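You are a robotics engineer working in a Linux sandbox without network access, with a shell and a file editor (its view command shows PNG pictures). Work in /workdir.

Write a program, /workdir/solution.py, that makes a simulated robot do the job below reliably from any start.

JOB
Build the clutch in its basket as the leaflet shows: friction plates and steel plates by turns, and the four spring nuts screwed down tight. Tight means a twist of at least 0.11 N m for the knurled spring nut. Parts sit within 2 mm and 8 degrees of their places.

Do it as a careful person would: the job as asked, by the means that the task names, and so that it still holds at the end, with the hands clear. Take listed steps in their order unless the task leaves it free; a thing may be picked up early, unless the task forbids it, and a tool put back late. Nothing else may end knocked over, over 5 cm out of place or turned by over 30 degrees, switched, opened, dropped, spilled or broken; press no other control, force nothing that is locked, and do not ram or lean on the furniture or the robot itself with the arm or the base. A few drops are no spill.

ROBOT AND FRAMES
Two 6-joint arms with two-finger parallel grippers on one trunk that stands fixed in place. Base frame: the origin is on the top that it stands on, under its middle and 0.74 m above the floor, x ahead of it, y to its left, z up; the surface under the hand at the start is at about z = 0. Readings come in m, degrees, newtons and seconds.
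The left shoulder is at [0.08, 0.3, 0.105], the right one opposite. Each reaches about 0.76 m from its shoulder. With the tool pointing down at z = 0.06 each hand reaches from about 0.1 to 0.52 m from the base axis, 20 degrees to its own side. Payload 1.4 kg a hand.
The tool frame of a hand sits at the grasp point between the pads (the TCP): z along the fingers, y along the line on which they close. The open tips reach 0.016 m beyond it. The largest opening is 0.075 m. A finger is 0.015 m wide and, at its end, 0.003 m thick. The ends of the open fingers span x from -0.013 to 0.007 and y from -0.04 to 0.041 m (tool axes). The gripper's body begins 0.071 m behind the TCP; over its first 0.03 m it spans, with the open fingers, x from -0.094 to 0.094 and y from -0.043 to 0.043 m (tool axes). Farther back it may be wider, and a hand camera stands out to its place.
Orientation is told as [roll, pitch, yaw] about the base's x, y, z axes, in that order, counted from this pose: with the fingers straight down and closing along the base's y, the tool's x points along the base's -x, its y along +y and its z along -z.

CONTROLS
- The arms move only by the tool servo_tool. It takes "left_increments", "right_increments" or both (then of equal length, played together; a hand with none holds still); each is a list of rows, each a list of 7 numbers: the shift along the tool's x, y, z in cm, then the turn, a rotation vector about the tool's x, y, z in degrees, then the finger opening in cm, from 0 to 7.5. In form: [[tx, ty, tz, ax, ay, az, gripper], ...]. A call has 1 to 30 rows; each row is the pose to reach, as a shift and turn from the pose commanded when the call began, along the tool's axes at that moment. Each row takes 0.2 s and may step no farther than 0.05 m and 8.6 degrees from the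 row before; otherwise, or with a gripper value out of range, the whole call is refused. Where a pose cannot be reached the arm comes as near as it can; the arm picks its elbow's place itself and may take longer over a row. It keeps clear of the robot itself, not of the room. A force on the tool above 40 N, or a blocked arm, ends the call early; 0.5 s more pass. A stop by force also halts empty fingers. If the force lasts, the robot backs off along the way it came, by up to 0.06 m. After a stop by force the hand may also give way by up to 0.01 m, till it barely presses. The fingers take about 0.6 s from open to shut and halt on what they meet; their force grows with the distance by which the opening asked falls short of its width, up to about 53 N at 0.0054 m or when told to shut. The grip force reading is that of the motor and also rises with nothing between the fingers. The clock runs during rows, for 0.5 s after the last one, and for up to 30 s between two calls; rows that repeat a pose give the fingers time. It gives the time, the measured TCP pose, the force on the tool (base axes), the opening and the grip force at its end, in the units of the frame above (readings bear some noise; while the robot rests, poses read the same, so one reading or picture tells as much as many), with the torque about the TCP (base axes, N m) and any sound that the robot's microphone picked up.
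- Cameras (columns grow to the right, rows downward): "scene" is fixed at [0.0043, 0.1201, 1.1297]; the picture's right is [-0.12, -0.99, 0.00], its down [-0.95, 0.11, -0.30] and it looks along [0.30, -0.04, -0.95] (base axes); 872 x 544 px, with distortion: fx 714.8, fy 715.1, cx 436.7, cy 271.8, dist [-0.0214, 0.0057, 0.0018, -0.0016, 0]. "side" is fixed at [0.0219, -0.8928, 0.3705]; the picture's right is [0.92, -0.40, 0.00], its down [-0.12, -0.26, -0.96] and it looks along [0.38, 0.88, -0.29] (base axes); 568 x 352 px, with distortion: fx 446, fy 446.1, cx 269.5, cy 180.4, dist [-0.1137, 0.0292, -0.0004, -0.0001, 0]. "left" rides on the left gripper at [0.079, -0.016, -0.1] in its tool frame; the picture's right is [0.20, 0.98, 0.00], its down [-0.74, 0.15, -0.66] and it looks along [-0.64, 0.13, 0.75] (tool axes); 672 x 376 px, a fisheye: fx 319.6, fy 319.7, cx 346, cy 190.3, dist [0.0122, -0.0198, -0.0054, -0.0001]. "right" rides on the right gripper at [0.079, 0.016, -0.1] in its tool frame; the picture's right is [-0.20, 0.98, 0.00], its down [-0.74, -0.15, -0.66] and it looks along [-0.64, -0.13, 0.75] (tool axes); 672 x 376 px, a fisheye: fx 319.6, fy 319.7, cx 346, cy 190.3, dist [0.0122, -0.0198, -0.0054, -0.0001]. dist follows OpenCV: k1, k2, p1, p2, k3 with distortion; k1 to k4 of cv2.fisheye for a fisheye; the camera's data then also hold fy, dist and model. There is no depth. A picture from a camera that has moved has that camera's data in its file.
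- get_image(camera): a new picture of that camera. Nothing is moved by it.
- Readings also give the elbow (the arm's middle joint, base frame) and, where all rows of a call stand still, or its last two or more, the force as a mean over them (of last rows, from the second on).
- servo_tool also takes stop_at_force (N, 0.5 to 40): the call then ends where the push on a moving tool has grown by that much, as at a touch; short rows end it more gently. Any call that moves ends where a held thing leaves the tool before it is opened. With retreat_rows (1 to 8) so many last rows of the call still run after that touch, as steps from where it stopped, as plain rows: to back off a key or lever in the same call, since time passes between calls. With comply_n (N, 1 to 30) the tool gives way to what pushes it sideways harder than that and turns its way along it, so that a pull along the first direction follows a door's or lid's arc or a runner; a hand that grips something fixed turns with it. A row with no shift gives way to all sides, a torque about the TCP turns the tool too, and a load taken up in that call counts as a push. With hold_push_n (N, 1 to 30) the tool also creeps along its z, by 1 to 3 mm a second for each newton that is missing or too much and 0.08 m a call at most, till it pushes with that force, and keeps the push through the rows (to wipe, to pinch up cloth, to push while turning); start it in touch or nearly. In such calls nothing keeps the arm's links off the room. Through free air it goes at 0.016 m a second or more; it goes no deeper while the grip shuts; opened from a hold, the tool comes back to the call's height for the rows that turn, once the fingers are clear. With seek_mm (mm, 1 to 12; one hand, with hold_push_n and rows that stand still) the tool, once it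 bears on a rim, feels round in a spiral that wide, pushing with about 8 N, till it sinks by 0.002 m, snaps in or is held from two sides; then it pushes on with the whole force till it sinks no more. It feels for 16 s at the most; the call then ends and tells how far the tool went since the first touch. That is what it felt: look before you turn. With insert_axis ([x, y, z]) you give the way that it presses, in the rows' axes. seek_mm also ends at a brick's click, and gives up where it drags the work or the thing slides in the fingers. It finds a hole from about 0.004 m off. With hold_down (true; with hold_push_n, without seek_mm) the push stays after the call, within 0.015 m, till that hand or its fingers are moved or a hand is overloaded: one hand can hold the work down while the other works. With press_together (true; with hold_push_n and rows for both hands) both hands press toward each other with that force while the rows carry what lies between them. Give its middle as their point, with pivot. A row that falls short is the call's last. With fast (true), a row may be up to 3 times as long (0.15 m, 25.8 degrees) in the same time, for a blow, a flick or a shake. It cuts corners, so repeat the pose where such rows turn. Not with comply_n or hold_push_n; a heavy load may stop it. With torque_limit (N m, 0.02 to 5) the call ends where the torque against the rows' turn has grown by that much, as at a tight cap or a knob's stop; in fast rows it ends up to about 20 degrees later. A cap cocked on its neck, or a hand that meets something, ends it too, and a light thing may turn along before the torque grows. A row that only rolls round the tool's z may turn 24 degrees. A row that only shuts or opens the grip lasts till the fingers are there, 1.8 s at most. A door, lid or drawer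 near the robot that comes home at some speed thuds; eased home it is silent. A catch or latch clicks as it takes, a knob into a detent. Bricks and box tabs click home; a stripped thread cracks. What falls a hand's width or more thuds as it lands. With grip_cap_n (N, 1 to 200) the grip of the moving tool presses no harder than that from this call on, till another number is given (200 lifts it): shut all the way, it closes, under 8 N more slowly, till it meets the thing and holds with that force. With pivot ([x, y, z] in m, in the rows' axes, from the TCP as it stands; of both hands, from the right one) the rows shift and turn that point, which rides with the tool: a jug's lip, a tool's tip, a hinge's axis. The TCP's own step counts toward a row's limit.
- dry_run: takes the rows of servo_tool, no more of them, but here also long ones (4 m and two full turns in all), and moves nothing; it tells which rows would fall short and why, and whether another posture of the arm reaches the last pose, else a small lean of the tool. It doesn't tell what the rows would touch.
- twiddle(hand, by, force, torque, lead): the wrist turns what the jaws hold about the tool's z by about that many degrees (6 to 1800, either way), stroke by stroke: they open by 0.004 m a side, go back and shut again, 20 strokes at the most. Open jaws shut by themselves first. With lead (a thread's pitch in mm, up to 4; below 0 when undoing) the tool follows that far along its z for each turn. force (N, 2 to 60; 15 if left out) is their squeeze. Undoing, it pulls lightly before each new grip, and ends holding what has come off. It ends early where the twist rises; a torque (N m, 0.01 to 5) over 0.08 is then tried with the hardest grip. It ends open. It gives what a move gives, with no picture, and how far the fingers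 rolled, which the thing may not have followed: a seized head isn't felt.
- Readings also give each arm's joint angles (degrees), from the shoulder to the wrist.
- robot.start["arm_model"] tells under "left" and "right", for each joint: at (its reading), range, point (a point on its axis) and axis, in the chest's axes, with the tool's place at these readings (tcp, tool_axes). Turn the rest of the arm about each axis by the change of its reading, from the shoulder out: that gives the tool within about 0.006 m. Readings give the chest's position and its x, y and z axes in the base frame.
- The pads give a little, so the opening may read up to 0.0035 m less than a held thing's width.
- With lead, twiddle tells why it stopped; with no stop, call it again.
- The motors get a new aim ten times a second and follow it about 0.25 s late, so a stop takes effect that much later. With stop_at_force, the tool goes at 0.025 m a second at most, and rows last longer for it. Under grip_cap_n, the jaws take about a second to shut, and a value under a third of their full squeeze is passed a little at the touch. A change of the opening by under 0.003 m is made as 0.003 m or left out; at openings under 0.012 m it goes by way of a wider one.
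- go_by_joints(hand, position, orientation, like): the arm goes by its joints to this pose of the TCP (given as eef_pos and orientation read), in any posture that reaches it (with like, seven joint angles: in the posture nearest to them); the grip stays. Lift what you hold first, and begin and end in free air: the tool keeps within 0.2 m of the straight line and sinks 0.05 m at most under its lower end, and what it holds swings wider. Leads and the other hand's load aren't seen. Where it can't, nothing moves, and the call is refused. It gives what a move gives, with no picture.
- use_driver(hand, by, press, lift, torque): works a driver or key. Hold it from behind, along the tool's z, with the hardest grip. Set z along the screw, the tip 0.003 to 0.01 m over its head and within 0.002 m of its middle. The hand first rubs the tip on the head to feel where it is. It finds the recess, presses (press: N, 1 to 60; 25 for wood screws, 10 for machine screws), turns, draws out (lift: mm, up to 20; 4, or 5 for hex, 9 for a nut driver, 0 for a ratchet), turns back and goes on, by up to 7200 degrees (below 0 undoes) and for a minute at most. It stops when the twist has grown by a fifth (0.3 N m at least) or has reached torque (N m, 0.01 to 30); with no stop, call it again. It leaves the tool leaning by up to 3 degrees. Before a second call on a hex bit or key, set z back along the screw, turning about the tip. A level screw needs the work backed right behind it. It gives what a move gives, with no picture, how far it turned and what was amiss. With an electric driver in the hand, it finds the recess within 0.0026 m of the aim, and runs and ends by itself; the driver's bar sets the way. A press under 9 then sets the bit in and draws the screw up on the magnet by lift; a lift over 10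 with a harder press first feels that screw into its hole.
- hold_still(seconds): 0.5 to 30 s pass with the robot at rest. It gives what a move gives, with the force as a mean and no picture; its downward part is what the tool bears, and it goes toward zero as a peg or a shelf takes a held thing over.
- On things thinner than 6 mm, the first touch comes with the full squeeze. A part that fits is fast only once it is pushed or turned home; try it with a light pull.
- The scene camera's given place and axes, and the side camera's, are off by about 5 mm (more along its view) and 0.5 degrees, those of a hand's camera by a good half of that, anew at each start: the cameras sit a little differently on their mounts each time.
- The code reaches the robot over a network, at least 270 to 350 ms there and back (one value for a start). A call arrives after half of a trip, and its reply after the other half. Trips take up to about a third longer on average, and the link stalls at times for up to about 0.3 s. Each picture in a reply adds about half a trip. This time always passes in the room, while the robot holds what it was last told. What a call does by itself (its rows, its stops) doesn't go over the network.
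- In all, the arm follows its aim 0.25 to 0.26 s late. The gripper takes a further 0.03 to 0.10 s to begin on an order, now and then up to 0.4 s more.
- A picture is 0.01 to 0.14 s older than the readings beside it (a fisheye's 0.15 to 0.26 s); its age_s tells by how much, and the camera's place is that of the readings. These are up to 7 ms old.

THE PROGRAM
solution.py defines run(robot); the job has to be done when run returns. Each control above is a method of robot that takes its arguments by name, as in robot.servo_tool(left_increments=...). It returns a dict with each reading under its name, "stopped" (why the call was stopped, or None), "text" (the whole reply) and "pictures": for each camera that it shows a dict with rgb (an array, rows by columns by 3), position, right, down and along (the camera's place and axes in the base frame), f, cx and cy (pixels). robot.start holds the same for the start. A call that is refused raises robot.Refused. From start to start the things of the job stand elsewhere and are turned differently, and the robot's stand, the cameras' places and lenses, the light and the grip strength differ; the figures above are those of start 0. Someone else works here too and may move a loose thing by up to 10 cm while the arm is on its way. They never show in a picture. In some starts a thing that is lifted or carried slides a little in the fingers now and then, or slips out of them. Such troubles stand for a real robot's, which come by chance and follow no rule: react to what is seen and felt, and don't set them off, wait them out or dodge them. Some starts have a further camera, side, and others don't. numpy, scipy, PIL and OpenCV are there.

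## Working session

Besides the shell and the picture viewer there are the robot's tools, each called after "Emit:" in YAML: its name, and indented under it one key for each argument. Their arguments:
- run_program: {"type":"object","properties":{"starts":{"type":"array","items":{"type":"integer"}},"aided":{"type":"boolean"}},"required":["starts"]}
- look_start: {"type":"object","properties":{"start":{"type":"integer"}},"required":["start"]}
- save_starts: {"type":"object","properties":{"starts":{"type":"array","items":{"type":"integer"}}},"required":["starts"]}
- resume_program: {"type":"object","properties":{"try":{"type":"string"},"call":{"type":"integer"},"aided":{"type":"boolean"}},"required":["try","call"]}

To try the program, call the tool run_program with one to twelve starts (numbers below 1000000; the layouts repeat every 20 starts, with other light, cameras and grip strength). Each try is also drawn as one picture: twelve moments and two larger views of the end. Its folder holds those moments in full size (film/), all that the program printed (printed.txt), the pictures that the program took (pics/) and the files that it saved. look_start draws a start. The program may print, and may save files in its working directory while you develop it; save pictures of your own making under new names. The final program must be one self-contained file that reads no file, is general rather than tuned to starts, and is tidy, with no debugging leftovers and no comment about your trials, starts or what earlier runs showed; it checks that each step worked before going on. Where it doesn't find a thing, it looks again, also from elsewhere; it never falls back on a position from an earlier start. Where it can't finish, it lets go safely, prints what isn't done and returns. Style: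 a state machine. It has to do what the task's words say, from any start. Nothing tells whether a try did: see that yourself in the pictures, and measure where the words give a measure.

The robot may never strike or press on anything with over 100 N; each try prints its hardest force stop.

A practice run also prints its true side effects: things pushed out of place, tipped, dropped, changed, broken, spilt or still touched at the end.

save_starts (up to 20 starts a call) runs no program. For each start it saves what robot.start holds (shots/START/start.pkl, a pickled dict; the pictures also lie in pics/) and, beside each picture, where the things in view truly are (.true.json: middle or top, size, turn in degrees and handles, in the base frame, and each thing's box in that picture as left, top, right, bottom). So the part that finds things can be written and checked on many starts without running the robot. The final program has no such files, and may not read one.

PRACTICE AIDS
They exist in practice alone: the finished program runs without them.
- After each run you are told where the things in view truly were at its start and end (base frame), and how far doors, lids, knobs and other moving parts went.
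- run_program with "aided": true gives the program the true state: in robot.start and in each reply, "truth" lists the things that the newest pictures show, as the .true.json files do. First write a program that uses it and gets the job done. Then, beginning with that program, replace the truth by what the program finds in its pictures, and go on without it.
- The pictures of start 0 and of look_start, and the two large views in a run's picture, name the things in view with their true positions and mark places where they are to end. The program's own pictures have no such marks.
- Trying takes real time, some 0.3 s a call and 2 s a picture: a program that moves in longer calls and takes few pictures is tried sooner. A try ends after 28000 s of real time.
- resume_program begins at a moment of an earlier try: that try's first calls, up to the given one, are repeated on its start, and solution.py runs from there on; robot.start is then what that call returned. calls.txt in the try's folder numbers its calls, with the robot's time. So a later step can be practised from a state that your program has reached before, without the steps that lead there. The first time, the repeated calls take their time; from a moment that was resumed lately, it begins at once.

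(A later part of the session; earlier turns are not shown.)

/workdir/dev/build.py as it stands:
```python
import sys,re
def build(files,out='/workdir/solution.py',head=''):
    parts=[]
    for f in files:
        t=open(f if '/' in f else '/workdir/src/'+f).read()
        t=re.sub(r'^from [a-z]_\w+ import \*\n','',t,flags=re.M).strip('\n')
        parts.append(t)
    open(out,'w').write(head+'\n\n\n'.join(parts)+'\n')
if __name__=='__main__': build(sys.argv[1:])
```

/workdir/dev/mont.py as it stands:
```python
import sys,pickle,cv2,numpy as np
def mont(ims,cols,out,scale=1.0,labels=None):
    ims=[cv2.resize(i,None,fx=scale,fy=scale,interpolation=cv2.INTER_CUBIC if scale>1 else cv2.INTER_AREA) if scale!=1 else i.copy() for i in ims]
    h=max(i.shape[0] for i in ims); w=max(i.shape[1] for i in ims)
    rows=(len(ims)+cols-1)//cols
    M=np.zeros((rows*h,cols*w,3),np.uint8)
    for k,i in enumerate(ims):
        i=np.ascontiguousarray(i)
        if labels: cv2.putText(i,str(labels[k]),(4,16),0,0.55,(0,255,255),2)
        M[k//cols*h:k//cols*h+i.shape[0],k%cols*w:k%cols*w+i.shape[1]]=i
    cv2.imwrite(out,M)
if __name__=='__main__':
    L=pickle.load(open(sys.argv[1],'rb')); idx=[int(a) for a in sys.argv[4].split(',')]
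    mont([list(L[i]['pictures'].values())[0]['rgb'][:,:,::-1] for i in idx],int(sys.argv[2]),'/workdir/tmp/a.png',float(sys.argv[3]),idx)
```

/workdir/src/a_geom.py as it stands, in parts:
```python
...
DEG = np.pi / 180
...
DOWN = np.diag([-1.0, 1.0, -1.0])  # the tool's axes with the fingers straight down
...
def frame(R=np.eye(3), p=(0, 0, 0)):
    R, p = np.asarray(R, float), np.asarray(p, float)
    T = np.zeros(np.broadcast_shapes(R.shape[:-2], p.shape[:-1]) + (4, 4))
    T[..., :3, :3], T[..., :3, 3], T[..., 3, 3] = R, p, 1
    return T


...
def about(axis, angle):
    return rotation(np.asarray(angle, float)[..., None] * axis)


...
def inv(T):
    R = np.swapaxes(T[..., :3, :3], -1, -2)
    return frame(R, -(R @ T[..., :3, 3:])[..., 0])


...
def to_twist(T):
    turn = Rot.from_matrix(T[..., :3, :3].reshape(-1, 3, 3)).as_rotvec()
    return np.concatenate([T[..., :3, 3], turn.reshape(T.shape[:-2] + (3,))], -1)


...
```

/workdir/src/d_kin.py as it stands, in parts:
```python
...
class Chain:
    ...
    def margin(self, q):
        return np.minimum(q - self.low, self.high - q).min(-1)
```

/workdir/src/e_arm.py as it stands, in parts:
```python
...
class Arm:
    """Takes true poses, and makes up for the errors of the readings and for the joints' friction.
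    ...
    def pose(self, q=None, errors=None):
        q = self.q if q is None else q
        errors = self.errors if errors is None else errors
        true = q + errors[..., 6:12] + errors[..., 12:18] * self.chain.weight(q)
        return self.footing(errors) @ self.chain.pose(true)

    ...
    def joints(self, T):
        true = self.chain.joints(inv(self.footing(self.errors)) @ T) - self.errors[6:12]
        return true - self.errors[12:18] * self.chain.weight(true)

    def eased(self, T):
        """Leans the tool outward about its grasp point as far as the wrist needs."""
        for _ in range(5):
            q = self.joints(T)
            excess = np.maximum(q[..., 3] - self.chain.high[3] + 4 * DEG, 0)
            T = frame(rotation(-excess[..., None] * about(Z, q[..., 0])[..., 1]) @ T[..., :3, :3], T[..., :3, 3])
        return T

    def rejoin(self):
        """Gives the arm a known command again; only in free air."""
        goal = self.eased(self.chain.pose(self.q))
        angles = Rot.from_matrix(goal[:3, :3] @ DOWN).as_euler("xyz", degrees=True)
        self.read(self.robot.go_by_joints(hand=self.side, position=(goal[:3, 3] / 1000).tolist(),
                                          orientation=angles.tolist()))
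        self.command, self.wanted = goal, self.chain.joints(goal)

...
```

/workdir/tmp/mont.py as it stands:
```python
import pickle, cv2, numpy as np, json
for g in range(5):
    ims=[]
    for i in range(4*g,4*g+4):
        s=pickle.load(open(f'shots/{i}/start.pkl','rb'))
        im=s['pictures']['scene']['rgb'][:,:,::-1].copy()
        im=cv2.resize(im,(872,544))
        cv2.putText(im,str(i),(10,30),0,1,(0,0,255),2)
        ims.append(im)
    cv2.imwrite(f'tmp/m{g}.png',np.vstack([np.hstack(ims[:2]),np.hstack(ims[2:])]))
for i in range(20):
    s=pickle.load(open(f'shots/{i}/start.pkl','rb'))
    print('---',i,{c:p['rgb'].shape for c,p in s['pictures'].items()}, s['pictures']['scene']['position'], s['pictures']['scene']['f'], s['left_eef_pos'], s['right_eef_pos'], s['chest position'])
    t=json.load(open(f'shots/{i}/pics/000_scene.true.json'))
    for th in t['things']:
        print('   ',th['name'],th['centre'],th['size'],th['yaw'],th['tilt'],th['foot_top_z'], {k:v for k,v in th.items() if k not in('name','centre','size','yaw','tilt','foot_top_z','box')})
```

Emit:
run_program:
  starts: [0,1,2,3,4,6,7,9,10,12,14,17]
  aided: true

```text
start 0: the program ran to its end; ended at 183 s after 72 calls; force stops 0; side effects: none; picture: runs/009_start0/film.png
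truly, at the start (base frame, m): clutch basket middle [0.31, 0.06, 0.035], turned -90.0 degrees; hub spacer middle [0.568, 0.337, 0.004], turned 127.0 degrees; clutch hub middle [0.466, 0.07, 0.032], turned -87.0 degrees; friction plate middle [0.286, 0.476, 0.019], turned -92.0 degrees; steel plate middle [0.296, -0.182, 0.018], turned -89.0 degrees; friction plate middle [0.28, 0.332, 0.019], turned -92.0 degrees; steel plate middle [0.298, -0.326, 0.018], turned -89.0 degrees; friction plate middle [0.43, 0.471, 0.019], turned -92.0 degrees; steel plate middle [0.44, -0.18, 0.018], turned -89.0 degrees; friction plate middle [0.424, 0.327, 0.019], turned -92.0 degrees; red pressure plate middle [0.441, -0.401, 0.021], turned -87.0 degrees; lifter bearing middle [0.497, -0.023, 0.006], turned -103.0 degrees; lifter pin middle [0.322, -0.05, 0.013], turned -128.0 degrees; clutch spring middle [0.224, 0.222, 0.02], turned -34.0 degrees; clutch spring middle [0.203, 0.059, 0.011], turned 91.0 degrees; clutch spring middle [0.315, 0.21, 0.02], turned -26.0 degrees
truly, at the end (base frame, m): clutch basket middle [0.31, 0.06, 0.035], turned -90.0 degrees; hub spacer middle [0.568, 0.337, 0.004], turned 127.0 degrees; clutch hub middle [0.466, 0.07, 0.032], turned -87.0 degrees; friction plate middle [0.286, 0.476, 0.019], turned -92.0 degrees; steel plate middle [0.296, -0.182, 0.018], turned -89.0 degrees; friction plate middle [0.28, 0.332, 0.019], turned -92.0 degrees; steel plate middle [0.298, -0.326, 0.018], turned -89.0 degrees; friction plate middle [0.43, 0.471, 0.019], turned -92.0 degrees; steel plate middle [0.44, -0.18, 0.018], turned -89.0 degrees; friction plate middle [0.424, 0.327, 0.019], turned -92.0 degrees; red pressure plate middle [0.441, -0.401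, 0.021], turned -87.0 degrees; lifter bearing middle [0.497, -0.023, 0.006], turned -103.0 degrees; lifter pin middle [0.322, -0.05, 0.013], turned -128.0 degrees; clutch spring middle [0.224, 0.222, 0.02], turned -34.0 degrees; clutch spring middle [0.203, 0.059, 0.011], turned 91.0 degrees; clutch spring middle [0.315, 0.21, 0.02], turned -26.0 degrees

start 1: the program ran to its end; ended at 178 s after 71 calls; force stops 0; side effects: none; picture: runs/009_start1/film.png
truly, at the start (base frame, m): clutch basket middle [0.305, -0.037, 0.035], turned -91.0 degrees; hub spacer middle [0.101, 0.032, 0.004], turned 13.0 degrees; clutch hub middle [0.466, 0.004, 0.032], turned -92.0 degrees; friction plate middle [0.289, 0.35, 0.019], turned -92.0 degrees; steel plate middle [0.263, -0.316, 0.018], turned -92.0 degrees; friction plate middle [0.284, 0.206, 0.019], turned -92.0 degrees; steel plate middle [0.259, -0.459, 0.018], turned -92.0 degrees; friction plate middle [0.433, 0.344, 0.019], turned -92.0 degrees; steel plate middle [0.407, -0.32, 0.018], turned -92.0 degrees; friction plate middle [0.428, 0.2, 0.019], turned -92.0 degrees; red pressure plate middle [0.424, -0.442, 0.027], turned -101.0 degrees; lifter bearing middle [0.407, -0.222, 0.015], turned -92.0 degrees; lifter pin middle [0.207, -0.217, 0.022], turned -13.0 degrees; clutch spring middle [0.185, 0.04, 0.011], turned -53.0 degrees; clutch spring middle [0.283, 0.108, 0.02], turned -92.0 degrees; clutch spring middle [0.321, 0.064, 0.011], turned -12.0 degrees
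truly, at the end (base frame, m): clutch basket middle [0.305, -0.037, 0.035], turned -91.0 degrees; hub spacer middle [0.101, 0.032, 0.004], turned 13.0 degrees; clutch hub middle [0.466, 0.004, 0.032], turned -92.0 degrees; friction plate middle [0.289, 0.35, 0.019], turned -92.0 degrees; steel plate middle [0.263, -0.316, 0.018], turned -92.0 degrees; friction plate middle [0.284, 0.206, 0.019], turned -92.0 degrees; steel plate middle [0.259, -0.459, 0.018], turned -92.0 degrees; friction plate middle [0.433, 0.344, 0.019], turned -92.0 degrees; steel plate middle [0.407, -0.32, 0.018], turned -92.0 degrees; friction plate middle [0.428, 0.2, 0.019], turned -92.0 degrees; red pressure plate middle [0.424, -0.442, 0.027], turned -101.0 degrees; lifter bearing middle [0.407, -0.222, 0.015], turned -92.0 degrees; lifter pin middle [0.207, -0.217, 0.022], turned -13.0 degrees; clutch spring middle [0.185, 0.04, 0.011], turned -53.0 degrees; clutch spring middle [0.283, 0.108, 0.02], turned -92.0 degrees; clutch spring middle [0.321, 0.064, 0.011], turned -12.0 degrees

start 2: the program ran to its end; ended at 182 s after 72 calls; force stops 0; side effects: none; picture: runs/009_start2/film.png
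truly, at the start (base frame, m): clutch basket middle [0.265, 0.072, 0.035], turned -3.0 degrees; hub spacer middle [0.596, 0.368, 0.004], turned 179.0 degrees; clutch hub middle [0.47, 0.06, 0.032], turned -90.0 degrees; friction plate middle [0.279, 0.438, 0.019], turned -90.0 degrees; steel plate middle [0.282, -0.196, 0.018], turned -96.0 degrees; friction plate middle [0.278, 0.294, 0.019], turned -90.0 degrees; steel plate middle [0.268, -0.339, 0.018], turned -96.0 degrees; friction plate middle [0.423, 0.437, 0.019], turned -90.0 degrees; steel plate middle [0.425, -0.21, 0.018], turned -96.0 degrees; friction plate middle [0.422, 0.293, 0.019], turned -90.0 degrees; red pressure plate middle [0.475, -0.386, 0.022], turned 102.0 degrees; lifter bearing middle [0.487, -0.031, 0.006], turned -159.0 degrees; lifter pin middle [0.473, 0.141, 0.013], turned -136.0 degrees; clutch spring middle [0.151, 0.147, 0.011], turned 110.0 degrees; clutch spring middle [0.281, 0.196, 0.02], turned -90.0 degrees; clutch spring middle [0.327, 0.195, 0.02], turned -90.0 degrees
truly, at the end (base frame, m): clutch basket middle [0.265, 0.072, 0.035], turned -3.0 degrees; hub spacer middle [0.596, 0.368, 0.004], turned 179.0 degrees; clutch hub middle [0.47, 0.06, 0.032], turned -90.0 degrees; friction plate middle [0.279, 0.438, 0.019], turned -90.0 degrees; steel plate middle [0.282, -0.196, 0.018], turned -96.0 degrees; friction plate middle [0.278, 0.294, 0.019], turned -90.0 degrees; steel plate middle [0.268, -0.339, 0.018], turned -96.0 degrees; friction plate middle [0.423, 0.437, 0.019], turned -90.0 degrees; steel plate middle [0.425, -0.21, 0.018], turned -96.0 degrees; friction plate middle [0.422, 0.293, 0.019], turned -90.0 degrees; red pressure plate middle [0.475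, -0.386, 0.022], turned 102.0 degrees; lifter bearing middle [0.487, -0.031, 0.006], turned -159.0 degrees; lifter pin middle [0.473, 0.141, 0.013], turned -136.0 degrees; clutch spring middle [0.151, 0.147, 0.011], turned 110.0 degrees; clutch spring middle [0.281, 0.196, 0.02], turned -90.0 degrees; clutch spring middle [0.327, 0.195, 0.02], turned -90.0 degrees

start 3: the program ran to its end; ended at 184 s after 76 calls; force stops 0; side effects: none; picture: runs/009_start3/film.png
truly, at the start (base frame, m): clutch basket middle [0.324, -0.036, 0.035], turned -90.0 degrees; hub spacer middle [0.643, 0.227, 0.004], turned -5.0 degrees; clutch hub middle [0.469, -0.047, 0.032], turned -90.0 degrees; friction plate middle [0.284, 0.342, 0.019], turned -95.0 degrees; steel plate middle [0.285, -0.268, 0.018], turned -94.0 degrees; friction plate middle [0.271, 0.199, 0.019], turned -95.0 degrees; steel plate middle [0.274, -0.412, 0.018], turned -94.0 degrees; friction plate middle [0.427, 0.33, 0.019], turned -95.0 degrees; steel plate middle [0.429, -0.279, 0.018], turned -94.0 degrees; friction plate middle [0.415, 0.186, 0.019], turned -95.0 degrees; red pressure plate middle [0.417, -0.395, 0.029], turned 165.0 degrees; lifter bearing middle [0.127, -0.2, 0.006], turned 16.0 degrees; lifter pin middle [0.199, -0.112, 0.013], turned 38.0 degrees; clutch spring middle [0.128, 0.171, 0.011], turned 22.0 degrees; clutch spring middle [0.276, 0.087, 0.02], turned 83.0 degrees; clutch spring middle [0.324, 0.081, 0.02], turned 72.0 degrees
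truly, at the end (base frame, m): clutch basket middle [0.324, -0.036, 0.035], turned -90.0 degrees; hub spacer middle [0.643, 0.227, 0.004], turned -5.0 degrees; clutch hub middle [0.452, -0.106, 0.032], turned -102.0 degrees; friction plate middle [0.261, 0.361, 0.019], turned -102.0 degrees; steel plate middle [0.285, -0.268, 0.018], turned -94.0 degrees; friction plate middle [0.231, 0.22, 0.019], turned -102.0 degrees; steel plate middle [0.274, -0.412, 0.018], turned -94.0 degrees; friction plate middle [0.403, 0.335, 0.019], turned -97.0 degrees; steel plate middle [0.429, -0.28, 0.018], turned -94.0 degrees; friction plate middle [0.36, 0.205, 0.019], turned -118.0 degrees; red pressure plate middle [0.417, -0.395, 0.029], turned 165.0 degrees; lifter bearing middle [0.127, -0.2, 0.006], turned 16.0 degrees; lifter pin middle [0.199, -0.112, 0.013], turned 38.0 degrees; clutch spring middle [0.128, 0.171, 0.011], turned 22.0 degrees; clutch spring middle [0.221, 0.109, 0.02], turned 76.0 degrees; clutch spring middle [0.268, 0.096, 0.02], turned 65.0 degrees
STOP left [633. 230.  60.] None
STOP left [134. 165.  60.] None
STOP left [127. 190.  70.] None
STOP right [ 122. -219.   70.] None

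start 4: the program ran to its end; ended at 187 s after 73 calls; force stops 0; side effects: none; picture: runs/009_start4/film.png
truly, at the start (base frame, m): clutch basket middle [0.313, 0.058, 0.035], turned -91.0 degrees; hub spacer middle [0.247, 0.168, 0.011], turned 174.0 degrees; clutch hub middle [0.469, 0.079, 0.032], turned -89.0 degrees; friction plate middle [0.283, 0.44, 0.019], turned -90.0 degrees; steel plate middle [0.262, -0.193, 0.018], turned -89.0 degrees; friction plate middle [0.283, 0.296, 0.019], turned -90.0 degrees; steel plate middle [0.266, -0.337, 0.018], turned -89.0 degrees; friction plate middle [0.427, 0.44, 0.019], turned -90.0 degrees; steel plate middle [0.406, -0.189, 0.018], turned -89.0 degrees; friction plate middle [0.427, 0.296, 0.019], turned -90.0 degrees; red pressure plate middle [0.406, -0.304, 0.029], turned 96.0 degrees; lifter bearing middle [0.551, -0.343, 0.006], turned 132.0 degrees; lifter pin middle [0.51, -0.211, 0.013], turned 164.0 degrees; clutch spring middle [0.168, 0.159, 0.011], turned -57.0 degrees; clutch spring middle [0.207, 0.069, 0.011], turned 42.0 degrees; clutch spring middle [0.33, 0.158, 0.011], turned -3.0 degrees
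truly, at the end (base frame, m): clutch basket middle [0.313, 0.058, 0.035], turned -91.0 degrees; hub spacer middle [0.247, 0.168, 0.011], turned 174.0 degrees; clutch hub middle [0.469, 0.079, 0.032], turned -89.0 degrees; friction plate middle [0.283, 0.44, 0.019], turned -90.0 degrees; steel plate middle [0.262, -0.193, 0.018], turned -89.0 degrees; friction plate middle [0.283, 0.296, 0.019], turned -90.0 degrees; steel plate middle [0.266, -0.337, 0.018], turned -89.0 degrees; friction plate middle [0.427, 0.44, 0.019], turned -90.0 degrees; steel plate middle [0.406, -0.189, 0.018], turned -89.0 degrees; friction plate middle [0.427, 0.296, 0.019], turned -90.0 degrees; red pressure plate middle [0.406, -0.304, 0.029], turned 96.0 degrees; lifter bearing middle [0.551, -0.343, 0.006], turned 132.0 degrees; lifter pin middle [0.51, -0.211, 0.013], turned 164.0 degrees; clutch spring middle [0.112, 0.181, 0.011], turned -57.0 degrees; clutch spring middle [0.207, 0.069, 0.011], turned 42.0 degrees; clutch spring middle [0.33, 0.158, 0.011], turned -3.0 degrees

start 6: the program crashed; ended at 98 s after 43 calls; force stops 0; side effects: none; picture: runs/009_start6/film.png
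truly, at the start (base frame, m): clutch basket middle [0.31, 0.11, 0.035], turned -90.0 degrees; hub spacer middle [0.471, 0.266, 0.01], turned -127.0 degrees; clutch hub middle [0.465, 0.132, 0.032], turned -85.0 degrees; friction plate middle [0.261, 0.506, 0.019], turned -80.0 degrees; steel plate middle [0.292, -0.141, 0.018], turned -89.0 degrees; friction plate middle [0.287, 0.365, 0.019], turned -80.0 degrees; steel plate middle [0.293, -0.285, 0.018], turned -89.0 degrees; friction plate middle [0.403, 0.532, 0.019], turned -80.0 degrees; steel plate middle [0.436, -0.14, 0.018], turned -89.0 degrees; friction plate middle [0.429, 0.391, 0.019], turned -80.0 degrees; red pressure plate middle [0.467, -0.255, 0.027], turned -26.0 degrees; lifter bearing middle [0.481, 0.021, 0.006], turned 171.0 degrees; lifter pin middle [0.182, 0.085, 0.013], turned -66.0 degrees; clutch spring middle [0.135, 0.172, 0.011], turned 159.0 degrees; clutch spring middle [0.328, 0.229, 0.008], turned -169.0 degrees; clutch spring middle [0.376, 0.238, 0.008], turned 10.0 degrees
truly, at the end (base frame, m): clutch basket middle [0.31, 0.11, 0.035], turned -90.0 degrees; hub spacer middle [0.471, 0.266, 0.01], turned -127.0 degrees; clutch hub middle [0.465, 0.132, 0.032], turned -85.0 degrees; friction plate middle [0.261, 0.506, 0.019], turned -80.0 degrees; steel plate middle [0.292, -0.141, 0.018], turned -89.0 degrees; friction plate middle [0.287, 0.365, 0.019], turned -80.0 degrees; steel plate middle [0.293, -0.285, 0.018], turned -89.0 degrees; friction plate middle [0.403, 0.532, 0.019], turned -80.0 degrees; steel plate middle [0.436, -0.14, 0.018], turned -89.0 degrees; friction plate middle [0.429, 0.391, 0.019], turned -80.0 degrees; red pressure plate middle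 [0.467, -0.255, 0.027], turned -26.0 degrees; lifter bearing middle [0.481, 0.021, 0.006], turned 171.0 degrees; lifter pin middle [0.182, 0.085, 0.013], turned -66.0 degrees; clutch spring middle [0.135, 0.172, 0.011], turned 159.0 degrees; clutch spring middle [0.328, 0.229, 0.008], turned -169.0 degrees; clutch spring middle [0.376, 0.238, 0.008], turned 10.0 degrees
STOP left [335. 228. 100.] None
Traceback (most recent call last):
  File "solution.py", line 307, in run
    view(a,c,160,25 if far else 0,0,low,t['name']); view(a,c,160,30 if far else 25,70*a.sign*(-1 if far else 1),low+10,t['name'])
                                                    ~~~~^^^^^^^^^^^^^^^^^^^^^^^^^^^^^^^^^^^^^^^^^^^^^^^^^^^^^^^^^^^^^^^^^^^^^^^^^
  File "solution.py", line 288, in view
    travel(arm,T,125); snap(arm,tag)
    ~~~~~~^^^^^^^^^^^
  File "solution.py", line 278, in travel
    ok=arm.follow(np.concatenate([arm.eased(P),goal[None]]))
  File "solution.py", line 251, in follow
    if not self.play(self.chain.pose(commands), **options):
           ~~~~~~~~~^^^^^^^^^^^^^^^^^^^^^^^^^^^^^^^^^^^^^^
  File "solution.py", line 227, in play
    self.read(self.robot.servo_tool(**{self.side + "_increments": rows.tolist()}, **options))
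              ~~~~~~~~~~~~~~~~~~~~~^^^^^^^^^^^^^^^^^^^^^^^^^^^^^^^^^^^^^^^^^^^^^^^^^^^^^^^^^
Refused: row 1 steps farther than a row can; nothing moved

start 7: the program ran to its end; ended at 180 s after 72 calls; force stops 0; side effects: none; picture: runs/009_start7/film.png
truly, at the start (base frame, m): clutch basket middle [0.296, 0.001, 0.035], turned -91.0 degrees; hub spacer middle [0.485, 0.201, 0.013], turned 25.0 degrees; clutch hub middle [0.464, -0.017, 0.032], turned -93.0 degrees; friction plate middle [0.248, 0.417, 0.019], turned -79.0 degrees; steel plate middle [0.284, -0.25, 0.018], turned -84.0 degrees; friction plate middle [0.277, 0.276, 0.019], turned -79.0 degrees; steel plate middle [0.298, -0.393, 0.018], turned -84.0 degrees; friction plate middle [0.389, 0.445, 0.019], turned -79.0 degrees; steel plate middle [0.427, -0.235, 0.018], turned -84.0 degrees; friction plate middle [0.418, 0.304, 0.019], turned -79.0 degrees; red pressure plate middle [0.416, -0.404, 0.027], turned -118.0 degrees; lifter bearing middle [0.415, -0.138, 0.015], turned -84.0 degrees; lifter pin middle [0.22, -0.18, 0.022], turned 106.0 degrees; clutch spring middle [0.118, 0.098, 0.011], turned -165.0 degrees; clutch spring middle [0.313, 0.164, 0.02], turned 89.0 degrees; clutch spring middle [0.344, 0.189, 0.02], turned -79.0 degrees
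truly, at the end (base frame, m): clutch basket middle [0.296, 0.001, 0.035], turned -91.0 degrees; hub spacer middle [0.485, 0.201, 0.013], turned 25.0 degrees; clutch hub middle [0.464, -0.017, 0.032], turned -93.0 degrees; friction plate middle [0.248, 0.417, 0.019], turned -79.0 degrees; steel plate middle [0.284, -0.25, 0.018], turned -84.0 degrees; friction plate middle [0.277, 0.276, 0.019], turned -79.0 degrees; steel plate middle [0.298, -0.393, 0.018], turned -84.0 degrees; friction plate middle [0.389, 0.445, 0.019], turned -79.0 degrees; steel plate middle [0.427, -0.235, 0.018], turned -84.0 degrees; friction plate middle [0.418, 0.304, 0.019], turned -79.0 degrees; red pressure plate middle [0.416, -0.404, 0.027], turned -118.0 degrees; lifter bearing middle [0.415, -0.138, 0.015], turned -84.0 degrees; lifter pin middle [0.22, -0.18, 0.022], turned 106.0 degrees; clutch spring middle [0.064, 0.031, 0.011], turned -166.0 degrees; clutch spring middle [0.313, 0.164, 0.02], turned 89.0 degrees; clutch spring middle [0.344, 0.189, 0.02], turned -79.0 degrees

start 9: the program crashed; ended at 80 s after 35 calls; force stops 0; side effects: none; picture: runs/009_start9/film.png
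truly, at the start (base frame, m): clutch basket middle [0.291, 0.058, 0.035], turned -90.0 degrees; hub spacer middle [0.444, 0.143, 0.004], turned 94.0 degrees; clutch hub middle [0.47, 0.06, 0.032], turned -90.0 degrees; friction plate middle [0.283, 0.44, 0.019], turned -90.0 degrees; steel plate middle [0.282, -0.212, 0.018], turned -94.0 degrees; friction plate middle [0.283, 0.296, 0.019], turned -90.0 degrees; steel plate middle [0.273, -0.356, 0.018], turned -94.0 degrees; friction plate middle [0.427, 0.44, 0.019], turned -90.0 degrees; steel plate middle [0.426, -0.223, 0.018], turned -94.0 degrees; friction plate middle [0.427, 0.296, 0.019], turned -90.0 degrees; red pressure plate middle [0.478, -0.355, 0.026], turned 179.0 degrees; lifter bearing middle [0.393, -0.368, 0.015], turned -8.0 degrees; lifter pin middle [0.492, -0.02, 0.013], turned -160.0 degrees; clutch spring middle [0.199, 0.249, 0.011], turned -32.0 degrees; clutch spring middle [0.278, 0.152, 0.008], turned -178.0 degrees; clutch spring middle [0.182, 0.11, 0.011], turned 22.0 degrees
truly, at the end (base frame, m): clutch basket middle [0.291, 0.058, 0.035], turned -90.0 degrees; hub spacer middle [0.444, 0.143, 0.004], turned 94.0 degrees; clutch hub middle [0.47, 0.06, 0.032], turned -90.0 degrees; friction plate middle [0.283, 0.44, 0.019], turned -90.0 degrees; steel plate middle [0.282, -0.212, 0.018], turned -94.0 degrees; friction plate middle [0.283, 0.296, 0.019], turned -90.0 degrees; steel plate middle [0.273, -0.356, 0.018], turned -94.0 degrees; friction plate middle [0.427, 0.44, 0.019], turned -90.0 degrees; steel plate middle [0.426, -0.223, 0.018], turned -94.0 degrees; friction plate middle [0.427, 0.296, 0.019], turned -90.0 degrees; red pressure plate middle [0.478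, -0.355, 0.026], turned 179.0 degrees; lifter bearing middle [0.393, -0.368, 0.015], turned -8.0 degrees; lifter pin middle [0.492, -0.02, 0.013], turned -160.0 degrees; clutch spring middle [0.199, 0.249, 0.011], turned -32.0 degrees; clutch spring middle [0.278, 0.152, 0.008], turned -178.0 degrees; clutch spring middle [0.182, 0.11, 0.011], turned 22.0 degrees
STOP left [284. 150. 100.] None
Traceback (most recent call last):
  File "solution.py", line 307, in run
    view(a,c,160,25 if far else 0,0,low,t['name']); view(a,c,160,30 if far else 25,70*a.sign*(-1 if far else 1),low+10,t['name'])
                                                    ~~~~^^^^^^^^^^^^^^^^^^^^^^^^^^^^^^^^^^^^^^^^^^^^^^^^^^^^^^^^^^^^^^^^^^^^^^^^^
  File "solution.py", line 288, in view
    travel(arm,T,125); snap(arm,tag)
    ~~~~~~^^^^^^^^^^^
  File "solution.py", line 278, in travel
    ok=arm.follow(np.concatenate([arm.eased(P),goal[None]]))
  File "solution.py", line 251, in follow
    if not self.play(self.chain.pose(commands), **options):
           ~~~~~~~~~^^^^^^^^^^^^^^^^^^^^^^^^^^^^^^^^^^^^^^
  File "solution.py", line 227, in play
    self.read(self.robot.servo_tool(**{self.side + "_increments": rows.tolist()}, **options))
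              ~~~~~~~~~~~~~~~~~~~~~^^^^^^^^^^^^^^^^^^^^^^^^^^^^^^^^^^^^^^^^^^^^^^^^^^^^^^^^^
Refused: row 1 steps farther than a row can; nothing moved

start 10: the program ran to its end; ended at 184 s after 74 calls; force stops 0; side effects: none; picture: runs/009_start10/film.png
truly, at the start (base frame, m): clutch basket middle [0.278, 0.067, 0.035], turned 9.0 degrees; hub spacer middle [0.454, 0.167, 0.004], turned -80.0 degrees; clutch hub middle [0.462, 0.055, 0.032], turned -93.0 degrees; friction plate middle [0.282, 0.492, 0.019], turned -97.0 degrees; steel plate middle [0.283, -0.177, 0.018], turned -90.0 degrees; friction plate middle [0.265, 0.349, 0.019], turned -97.0 degrees; steel plate middle [0.283, -0.321, 0.018], turned -90.0 degrees; friction plate middle [0.425, 0.475, 0.019], turned -97.0 degrees; steel plate middle [0.427, -0.177, 0.018], turned -90.0 degrees; friction plate middle [0.408, 0.332, 0.019], turned -97.0 degrees; red pressure plate middle [0.436, -0.366, 0.026], turned -142.0 degrees; lifter bearing middle [0.563, -0.236, 0.006], turned 7.0 degrees; lifter pin middle [0.449, -0.262, 0.022], turned 27.0 degrees; clutch spring middle [0.166, 0.251, 0.008], turned -99.0 degrees; clutch spring middle [0.256, 0.251, 0.02], turned -97.0 degrees; clutch spring middle [0.302, 0.246, 0.02], turned -97.0 degrees
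truly, at the end (base frame, m): clutch basket middle [0.278, 0.067, 0.035], turned 9.0 degrees; hub spacer middle [0.454, 0.167, 0.004], turned -80.0 degrees; clutch hub middle [0.462, 0.055, 0.032], turned -93.0 degrees; friction plate middle [0.282, 0.492, 0.019], turned -97.0 degrees; steel plate middle [0.283, -0.177, 0.018], turned -90.0 degrees; friction plate middle [0.265, 0.349, 0.019], turned -97.0 degrees; steel plate middle [0.283, -0.321, 0.018], turned -90.0 degrees; friction plate middle [0.425, 0.475, 0.019], turned -97.0 degrees; steel plate middle [0.427, -0.177, 0.018], turned -90.0 degrees; friction plate middle [0.408, 0.332, 0.019], turned -97.0 degrees; red pressure plate middle [0.436, -0.366, 0.026], turned -142.0 degrees; lifter bearing middle [0.563, -0.236, 0.006], turned 7.0 degrees; lifter pin middle [0.449, -0.262, 0.022], turned 27.0 degrees; clutch spring middle [0.166, 0.251, 0.008], turned -99.0 degrees; clutch spring middle [0.256, 0.251, 0.02], turned -97.0 degrees; clutch spring middle [0.302, 0.246, 0.02], turned -97.0 degrees
STOP left [173. 251.  60.] None
STOP left [153. 265.  70.] None

start 12: the program ran to its end; ended at 180 s after 72 calls; force stops 0; side effects: none; picture: runs/009_start12/film.png
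truly, at the start (base frame, m): clutch basket middle [0.31, 0.01, 0.035], turned -90.0 degrees; hub spacer middle [0.476, 0.166, 0.011], turned 29.0 degrees; clutch hub middle [0.464, 0.039, 0.032], turned -88.0 degrees; friction plate middle [0.259, 0.42, 0.019], turned -85.0 degrees; steel plate middle [0.282, -0.267, 0.018], turned -86.0 degrees; friction plate middle [0.273, 0.276, 0.019], turned -85.0 degrees; steel plate middle [0.293, -0.411, 0.018], turned -86.0 degrees; friction plate middle [0.402, 0.433, 0.019], turned -85.0 degrees; steel plate middle [0.426, -0.256, 0.018], turned -86.0 degrees; friction plate middle [0.416, 0.29, 0.019], turned -85.0 degrees; red pressure plate middle [0.447, -0.452, 0.025], turned 75.0 degrees; lifter bearing middle [0.17, -0.04, 0.006], turned 19.0 degrees; lifter pin middle [0.499, -0.209, 0.013], turned 42.0 degrees; clutch spring middle [0.154, 0.061, 0.011], turned -162.0 degrees; clutch spring middle [0.285, 0.179, 0.02], turned -85.0 degrees; clutch spring middle [0.352, 0.136, 0.008], turned -174.0 degrees
truly, at the end (base frame, m): clutch basket middle [0.31, 0.01, 0.035], turned -90.0 degrees; hub spacer middle [0.476, 0.166, 0.011], turned 29.0 degrees; clutch hub middle [0.464, 0.039, 0.032], turned -88.0 degrees; friction plate middle [0.259, 0.42, 0.019], turned -85.0 degrees; steel plate middle [0.282, -0.267, 0.018], turned -86.0 degrees; friction plate middle [0.273, 0.276, 0.019], turned -85.0 degrees; steel plate middle [0.293, -0.411, 0.018], turned -86.0 degrees; friction plate middle [0.402, 0.433, 0.019], turned -85.0 degrees; steel plate middle [0.426, -0.256, 0.018], turned -86.0 degrees; friction plate middle [0.416, 0.29, 0.019], turned -85.0 degrees; red pressure plate middle [0.447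, -0.452, 0.025], turned 75.0 degrees; lifter bearing middle [0.17, -0.04, 0.006], turned 19.0 degrees; lifter pin middle [0.547, -0.252, 0.008], turned 49.0 degrees; clutch spring middle [0.154, 0.061, 0.011], turned -162.0 degrees; clutch spring middle [0.285, 0.179, 0.02], turned -85.0 degrees; clutch spring middle [0.352, 0.136, 0.008], turned -174.0 degrees

start 14: the program ran to its end; ended at 181 s after 73 calls; force stops 0; side effects: none; picture: runs/009_start14/film.png
truly, at the start (base frame, m): clutch basket middle [0.265, 0.013, 0.035], turned -91.0 degrees; hub spacer middle [0.405, 0.102, 0.004], turned -121.0 degrees; clutch hub middle [0.42, 0.01, 0.032], turned -90.0 degrees; friction plate middle [0.253, 0.396, 0.019], turned -91.0 degrees; steel plate middle [0.229, -0.255, 0.018], turned -87.0 degrees; friction plate middle [0.25, 0.252, 0.019], turned -91.0 degrees; steel plate middle [0.238, -0.399, 0.018], turned -87.0 degrees; friction plate middle [0.397, 0.392, 0.019], turned -91.0 degrees; steel plate middle [0.373, -0.247, 0.018], turned -87.0 degrees; friction plate middle [0.394, 0.248, 0.019], turned -91.0 degrees; red pressure plate middle [0.418, -0.365, 0.027], turned -52.0 degrees; lifter bearing middle [0.433, -0.115, 0.012], turned 175.0 degrees; lifter pin middle [0.39, -0.081, 0.013], turned 159.0 degrees; clutch spring middle [0.105, 0.101, 0.011], turned -25.0 degrees; clutch spring middle [0.264, 0.129, 0.02], turned -68.0 degrees; clutch spring middle [0.296, 0.152, 0.02], turned -91.0 degrees
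truly, at the end (base frame, m): clutch basket middle [0.265, 0.013, 0.035], turned -91.0 degrees; hub spacer middle [0.405, 0.102, 0.004], turned -121.0 degrees; clutch hub middle [0.42, 0.01, 0.032], turned -90.0 degrees; friction plate middle [0.253, 0.396, 0.019], turned -91.0 degrees; steel plate middle [0.229, -0.255, 0.018], turned -87.0 degrees; friction plate middle [0.25, 0.252, 0.019], turned -91.0 degrees; steel plate middle [0.238, -0.399, 0.018], turned -87.0 degrees; friction plate middle [0.397, 0.392, 0.019], turned -91.0 degrees; steel plate middle [0.373, -0.247, 0.018], turned -87.0 degrees; friction plate middle [0.394, 0.248, 0.019], turned -91.0 degrees; red pressure plate middle [0.418, -0.365, 0.027], turned -52.0 degrees; lifter bearing middle [0.433, -0.115, 0.012], turned 175.0 degrees; lifter pin middle [0.39, -0.081, 0.013], turned 159.0 degrees; clutch spring middle [0.105, 0.101, 0.011], turned -25.0 degrees; clutch spring middle [0.264, 0.129, 0.02], turned -68.0 degrees; clutch spring middle [0.296, 0.152, 0.02], turned -91.0 degrees

start 17: the program ran to its end; ended at 181 s after 75 calls; force stops 2, the hardest at 53 N; side effects: none; picture: runs/009_start17/film.png
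truly, at the start (base frame, m): clutch basket middle [0.31, 0.06, 0.035], turned -90.0 degrees; hub spacer middle [0.616, 0.347, 0.004], turned -36.0 degrees; clutch hub middle [0.464, 0.073, 0.032], turned -88.0 degrees; friction plate middle [0.278, 0.476, 0.019], turned -95.0 degrees; steel plate middle [0.283, -0.177, 0.018], turned -90.0 degrees; friction plate middle [0.267, 0.332, 0.019], turned -95.0 degrees; steel plate middle [0.283, -0.321, 0.018], turned -90.0 degrees; friction plate middle [0.422, 0.464, 0.019], turned -95.0 degrees; steel plate middle [0.427, -0.177, 0.018], turned -90.0 degrees; friction plate middle [0.41, 0.321, 0.019], turned -95.0 degrees; red pressure plate middle [0.402, -0.327, 0.029], turned 95.0 degrees; lifter bearing middle [0.476, -0.025, 0.006], turned -118.0 degrees; lifter pin middle [0.24, -0.08, 0.022], turned 171.0 degrees; clutch spring middle [0.06, 0.093, 0.011], turned -147.0 degrees; clutch spring middle [0.247, 0.19, 0.008], turned 175.0 degrees; clutch spring middle [0.308, 0.231, 0.02], turned -95.0 degrees
truly, at the end (base frame, m): clutch basket middle [0.31, 0.06, 0.035], turned -90.0 degrees; hub spacer middle [0.616, 0.347, 0.004], turned -36.0 degrees; clutch hub middle [0.438, 0.014, 0.032], turned -145.0 degrees; friction plate middle [0.278, 0.476, 0.019], turned -95.0 degrees; steel plate middle [0.283, -0.177, 0.018], turned -90.0 degrees; friction plate middle [0.267, 0.332, 0.019], turned -95.0 degrees; steel plate middle [0.283, -0.321, 0.018], turned -90.0 degrees; friction plate middle [0.422, 0.464, 0.019], turned -95.0 degrees; steel plate middle [0.427, -0.177, 0.018], turned -90.0 degrees; friction plate middle [0.41, 0.321, 0.019], turned -94.0 degrees; red pressure plate middle [0.402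, -0.327, 0.029], turned 95.0 degrees; lifter bearing middle [0.481, -0.036, 0.006], turned -93.0 degrees; lifter pin middle [0.24, -0.08, 0.022], turned 171.0 degrees; clutch spring middle [0.06, 0.093, 0.011], turned -147.0 degrees; clutch spring middle [0.247, 0.19, 0.008], turned 175.0 degrees; clutch spring middle [0.307, 0.231, 0.02], turned -101.0 degrees
STOP left [604. 347.  60.] stopped in row 17 (left hand): the force on the tool passed its limit at 40 N (the readings are from after the stop); the commanded pose is now the measured one
STOP left [61. 87. 60.] stopped in row 21 (left hand): the force on the tool passed its limit at 53 N (the readings are from after the stop); the commanded pose is now the measured one
STOP right [447.  57.  95.] None
```

```bash
cd /workdir; cat runs/009*/printed.txt | head -20
```

```text
STOP left [173. 251.  60.] None
STOP left [153. 265.  70.] None
STOP left [604. 347.  60.] stopped in row 17 (left hand): the force on the tool passed its limit at 40 N (the readings are from after the stop); the commanded pose is now the measured one
STOP left [61. 87. 60.] stopped in row 21 (left hand): the force on the tool passed its limit at 53 N (the readings are from after the stop); the commanded pose is now the measured one
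STOP right [447.  57.  95.] None
STOP left [633. 230.  60.] None
STOP left [134. 165.  60.] None
STOP left [127. 190.  70.] None
STOP right [ 122. -219.   70.] None
STOP left [335. 228. 100.] None
Traceback (most recent call last):
  File "solution.py", line 307, in run
    view(a,c,160,25 if far else 0,0,low,t['name']); view(a,c,160,30 if far else 25,70*a.sign*(-1 if far else 1),low+10,t['name'])
                                                    ~~~~^^^^^^^^^^^^^^^^^^^^^^^^^^^^^^^^^^^^^^^^^^^^^^^^^^^^^^^^^^^^^^^^^^^^^^^^^
  File "solution.py", line 288, in view
    travel(arm,T,125); snap(arm,tag)
```

View /workdir/runs/009_start6/film.png

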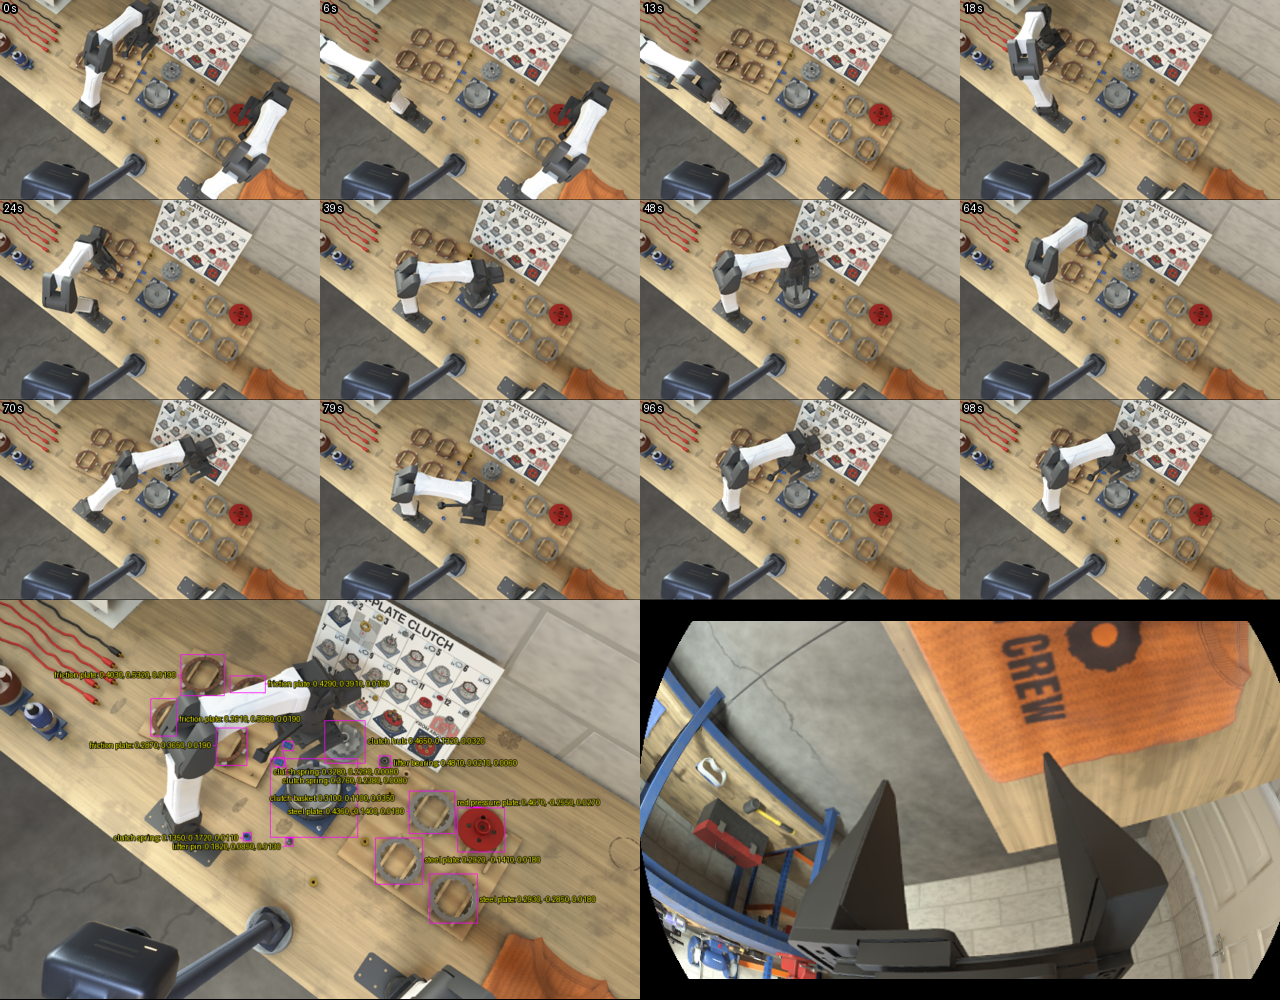

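```bash
cd /workdir; cat > /workdir/dev/x4.py <<'EOF'
import pickle
def stance(arm,at,lean,roll):
    az=np.arctan2(*(np.array(at[:2])-arm.chain.base[:2])[::-1])
    return about(Z,az)@about(Y,-lean*DEG)@about(Z,roll*DEG)@DOWN
def run(robot):
    np.set_printoptions(suppress=True,linewidth=200,precision=1)
    a=Arm(robot,'left'); a.rejoin(); out=[]
    def dry(T):
        q=a.joints(T); P=a.pose(a.q+(q-a.q)*np.linspace(.2,1,5)[:,None]); P[:4,2,3]=np.maximum(P[:4,2,3],100); P=a.eased(P); P[-1]=T
        s=to_twist(inv(a.command)@P); return robot.dry_run(left_increments=np.c_[s[:,:3]/10,s[:,3:]/DEG,[7.5]*5].tolist())
    seen=set()
    for az in(-60,):
      for z in (20,70):
        for lean in(-40,-20,0,20,40):
          for roll in(0,90):
            row=''
            for r in(100,130,160,190,220,250,290):
                at=np.array([60+r*np.cos(az*DEG),300+r*np.sin(az*DEG),z]); T=frame(stance(a,at,lean,roll),at)
                if a.chain.margin(a.joints(T))<DEG: row+='  -'; continue
                rep=dry(T); t=rep['text']; key=''.join(c for c in t if not c.isdigit())
                if key not in seen: seen.add(key); print(r,lean,roll,{k:v for k,v in rep.items() if k!='truth'})
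                row+='  X' if 'row 5' in t else '  .'
            out.append(f'{az} z{z} lean{lean:4d} roll{roll:3d} '+row)
    print('\n'.join(out))
EOF
python3 /workdir/dev/build.py a_geom.py d_kin.py e_arm.py /workdir/dev/x4.py
```

```text
(no output)
```

Emit:
run_program:
  starts: [6]
  aided: true

```text
start 6: the program ran to its end; ended at 44 s after 123 calls; force stops 0; side effects: none; picture: runs/010_start6/film.png
truly, at the start (base frame, m): clutch basket middle [0.31, 0.11, 0.035], turned -90.0 degrees; hub spacer middle [0.471, 0.266, 0.01], turned -127.0 degrees; clutch hub middle [0.465, 0.132, 0.032], turned -85.0 degrees; friction plate middle [0.261, 0.506, 0.019], turned -80.0 degrees; steel plate middle [0.292, -0.141, 0.018], turned -89.0 degrees; friction plate middle [0.287, 0.365, 0.019], turned -80.0 degrees; steel plate middle [0.293, -0.285, 0.018], turned -89.0 degrees; friction plate middle [0.403, 0.532, 0.019], turned -80.0 degrees; steel plate middle [0.436, -0.14, 0.018], turned -89.0 degrees; friction plate middle [0.429, 0.391, 0.019], turned -80.0 degrees; red pressure plate middle [0.467, -0.255, 0.027], turned -26.0 degrees; lifter bearing middle [0.481, 0.021, 0.006], turned 171.0 degrees; lifter pin middle [0.182, 0.085, 0.013], turned -66.0 degrees; clutch spring middle [0.135, 0.172, 0.011], turned 159.0 degrees; clutch spring middle [0.328, 0.229, 0.008], turned -169.0 degrees; clutch spring middle [0.376, 0.238, 0.008], turned 10.0 degrees
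truly, at the end (base frame, m): clutch basket middle [0.31, 0.11, 0.035], turned -90.0 degrees; hub spacer middle [0.471, 0.266, 0.01], turned -127.0 degrees; clutch hub middle [0.465, 0.132, 0.032], turned -85.0 degrees; friction plate middle [0.261, 0.506, 0.019], turned -80.0 degrees; steel plate middle [0.292, -0.141, 0.018], turned -89.0 degrees; friction plate middle [0.287, 0.365, 0.019], turned -80.0 degrees; steel plate middle [0.293, -0.285, 0.018], turned -89.0 degrees; friction plate middle [0.403, 0.532, 0.019], turned -80.0 degrees; steel plate middle [0.436, -0.14, 0.018], turned -89.0 degrees; friction plate middle [0.429, 0.391, 0.019], turned -80.0 degrees; red pressure plate middle [0.467, -0.255, 0.027], turned -26.0 degrees; lifter bearing middle [0.481, 0.021, 0.006], turned 171.0 degrees; lifter pin middle [0.182, 0.085, 0.013], turned -66.0 degrees; clutch spring middle [0.135, 0.172, 0.011], turned 159.0 degrees; clutch spring middle [0.328, 0.229, 0.008], turned -169.0 degrees; clutch spring middle [0.376, 0.238, 0.008], turned 10.0 degrees
m would meet the robot's body; short by 0.061 m and 5.0 degrees; no clear posture reaches the last pose from here; it does with the tool turned by [-14.0, 24.0, -10.0] degrees about the base axes)", 'left hand would fall short': "row 5 (row 5: the arm would meet the robot's body; short by 0.061 m and 5.0 degrees; no clear posture reaches the last pose from here; it does with the tool turned by [-14.0, 24.0, -10.0] degrees about the base axes)", 'pictures': {}}
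160 40 0 {'stopped': None, 'text': "left hand would fall short: row 4, 5 (row 4: the arm would meet the robot's body; short by 0.018 m and 5.0 degrees; no clear posture reaches the last pose from here; it does with the tool turned by [26.0, -3.0, 14.0] degrees about the base axes)", 'left hand would fall short': "row 4, 5 (row 4: the arm would meet the robot's body; short by 0.018 m and 5.0 degrees; no clear posture reaches the last pose from here; it does with the tool turned by [26.0, -3.0, 14.0] degrees about the base axes)", 'pictures': {}}
100 -40 0 {'stopped': None, 'text': "left hand would fall short: row 5 (row 5: the arm would meet the robot's body; short by 0.01 m and 4.0 degrees; no clear posture reaches the last pose from here; it does with the tool turned by [-6.0, 10.0, 10.0] degrees about the base axes)", 'left hand would fall short': "row 5 (row 5: the arm would meet the robot's body; short by 0.01 m and 4.0 degrees; no clear posture reaches the last pose from here; it does with the tool turned by [-6.0, 10.0, 10.0] degrees about the base axes)", 'pictures': {}}
-60 z20 lean -40 roll  0   X  .  .  .  .  -  -
-60 z20 lean -40 roll 90   X  X  .  .  .  -  -
-60 z20 lean -20 roll  0   X  .  .  .  .  .  .
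-60 z20 lean -20 roll 90   X  X  .  .  .  .  .
-60 z20 lean   0 roll  0   X  X  X  .  .  .  .
-60 z20 lean   0 roll 90   X  X  .  .  .  .  .
-60 z20 lean  20 roll  0   .  X  X  X  .  .  .
-60 z20 lean  20 roll 90   .  X  X  .  .  .  .
-60 z20 lean  40 roll  0   -  .  .  X  X  X  .
-60 z20 lean  40 roll 90   .  .  X  .  .  .  .
-60 z70 lean -40 roll  0   X  .  -  -  -  -  -
-60 z70 lean -40 roll 90   -  -  -  -  -  -  -
-60 z70 lean -20 roll  0   X  .  .  .  .  .  .
-60 z70 lean -20 roll 90   X  .  .  .  .  .  .
-60 z70 lean   0 roll  0   X  X  .  .  .  .  .
-60 z70 lean   0 roll 90   X  X  .  .  .  .  .
-60 z70 lean  20 roll  0   X  X  X  .  .  .  .
-60 z70 lean  20 roll 90   X  X  .  .  .  .  .
-60 z70 lean  40 roll  0   .  .  .  X  .  .  .
-60 z70 lean  40 roll 90   -  X  .  .  .  .  .
```

```bash
cd /workdir; cat > tmp/t.py <<'EOF'
import pickle,numpy as np,sys,cv2,glob
sys.path.insert(0,'dev')
from mont import mont
ims=[]
for s in (3,9,12,17):
    f=sorted(glob.glob(f'runs/009_start{s}/pics/*scene.png'))[1]; ims.append(cv2.imread(f))
mont(ims,2,'tmp/a.png',1.0,(3,9,12,17))
EOF
python3 tmp/t.py
```

```text
(no output)
```

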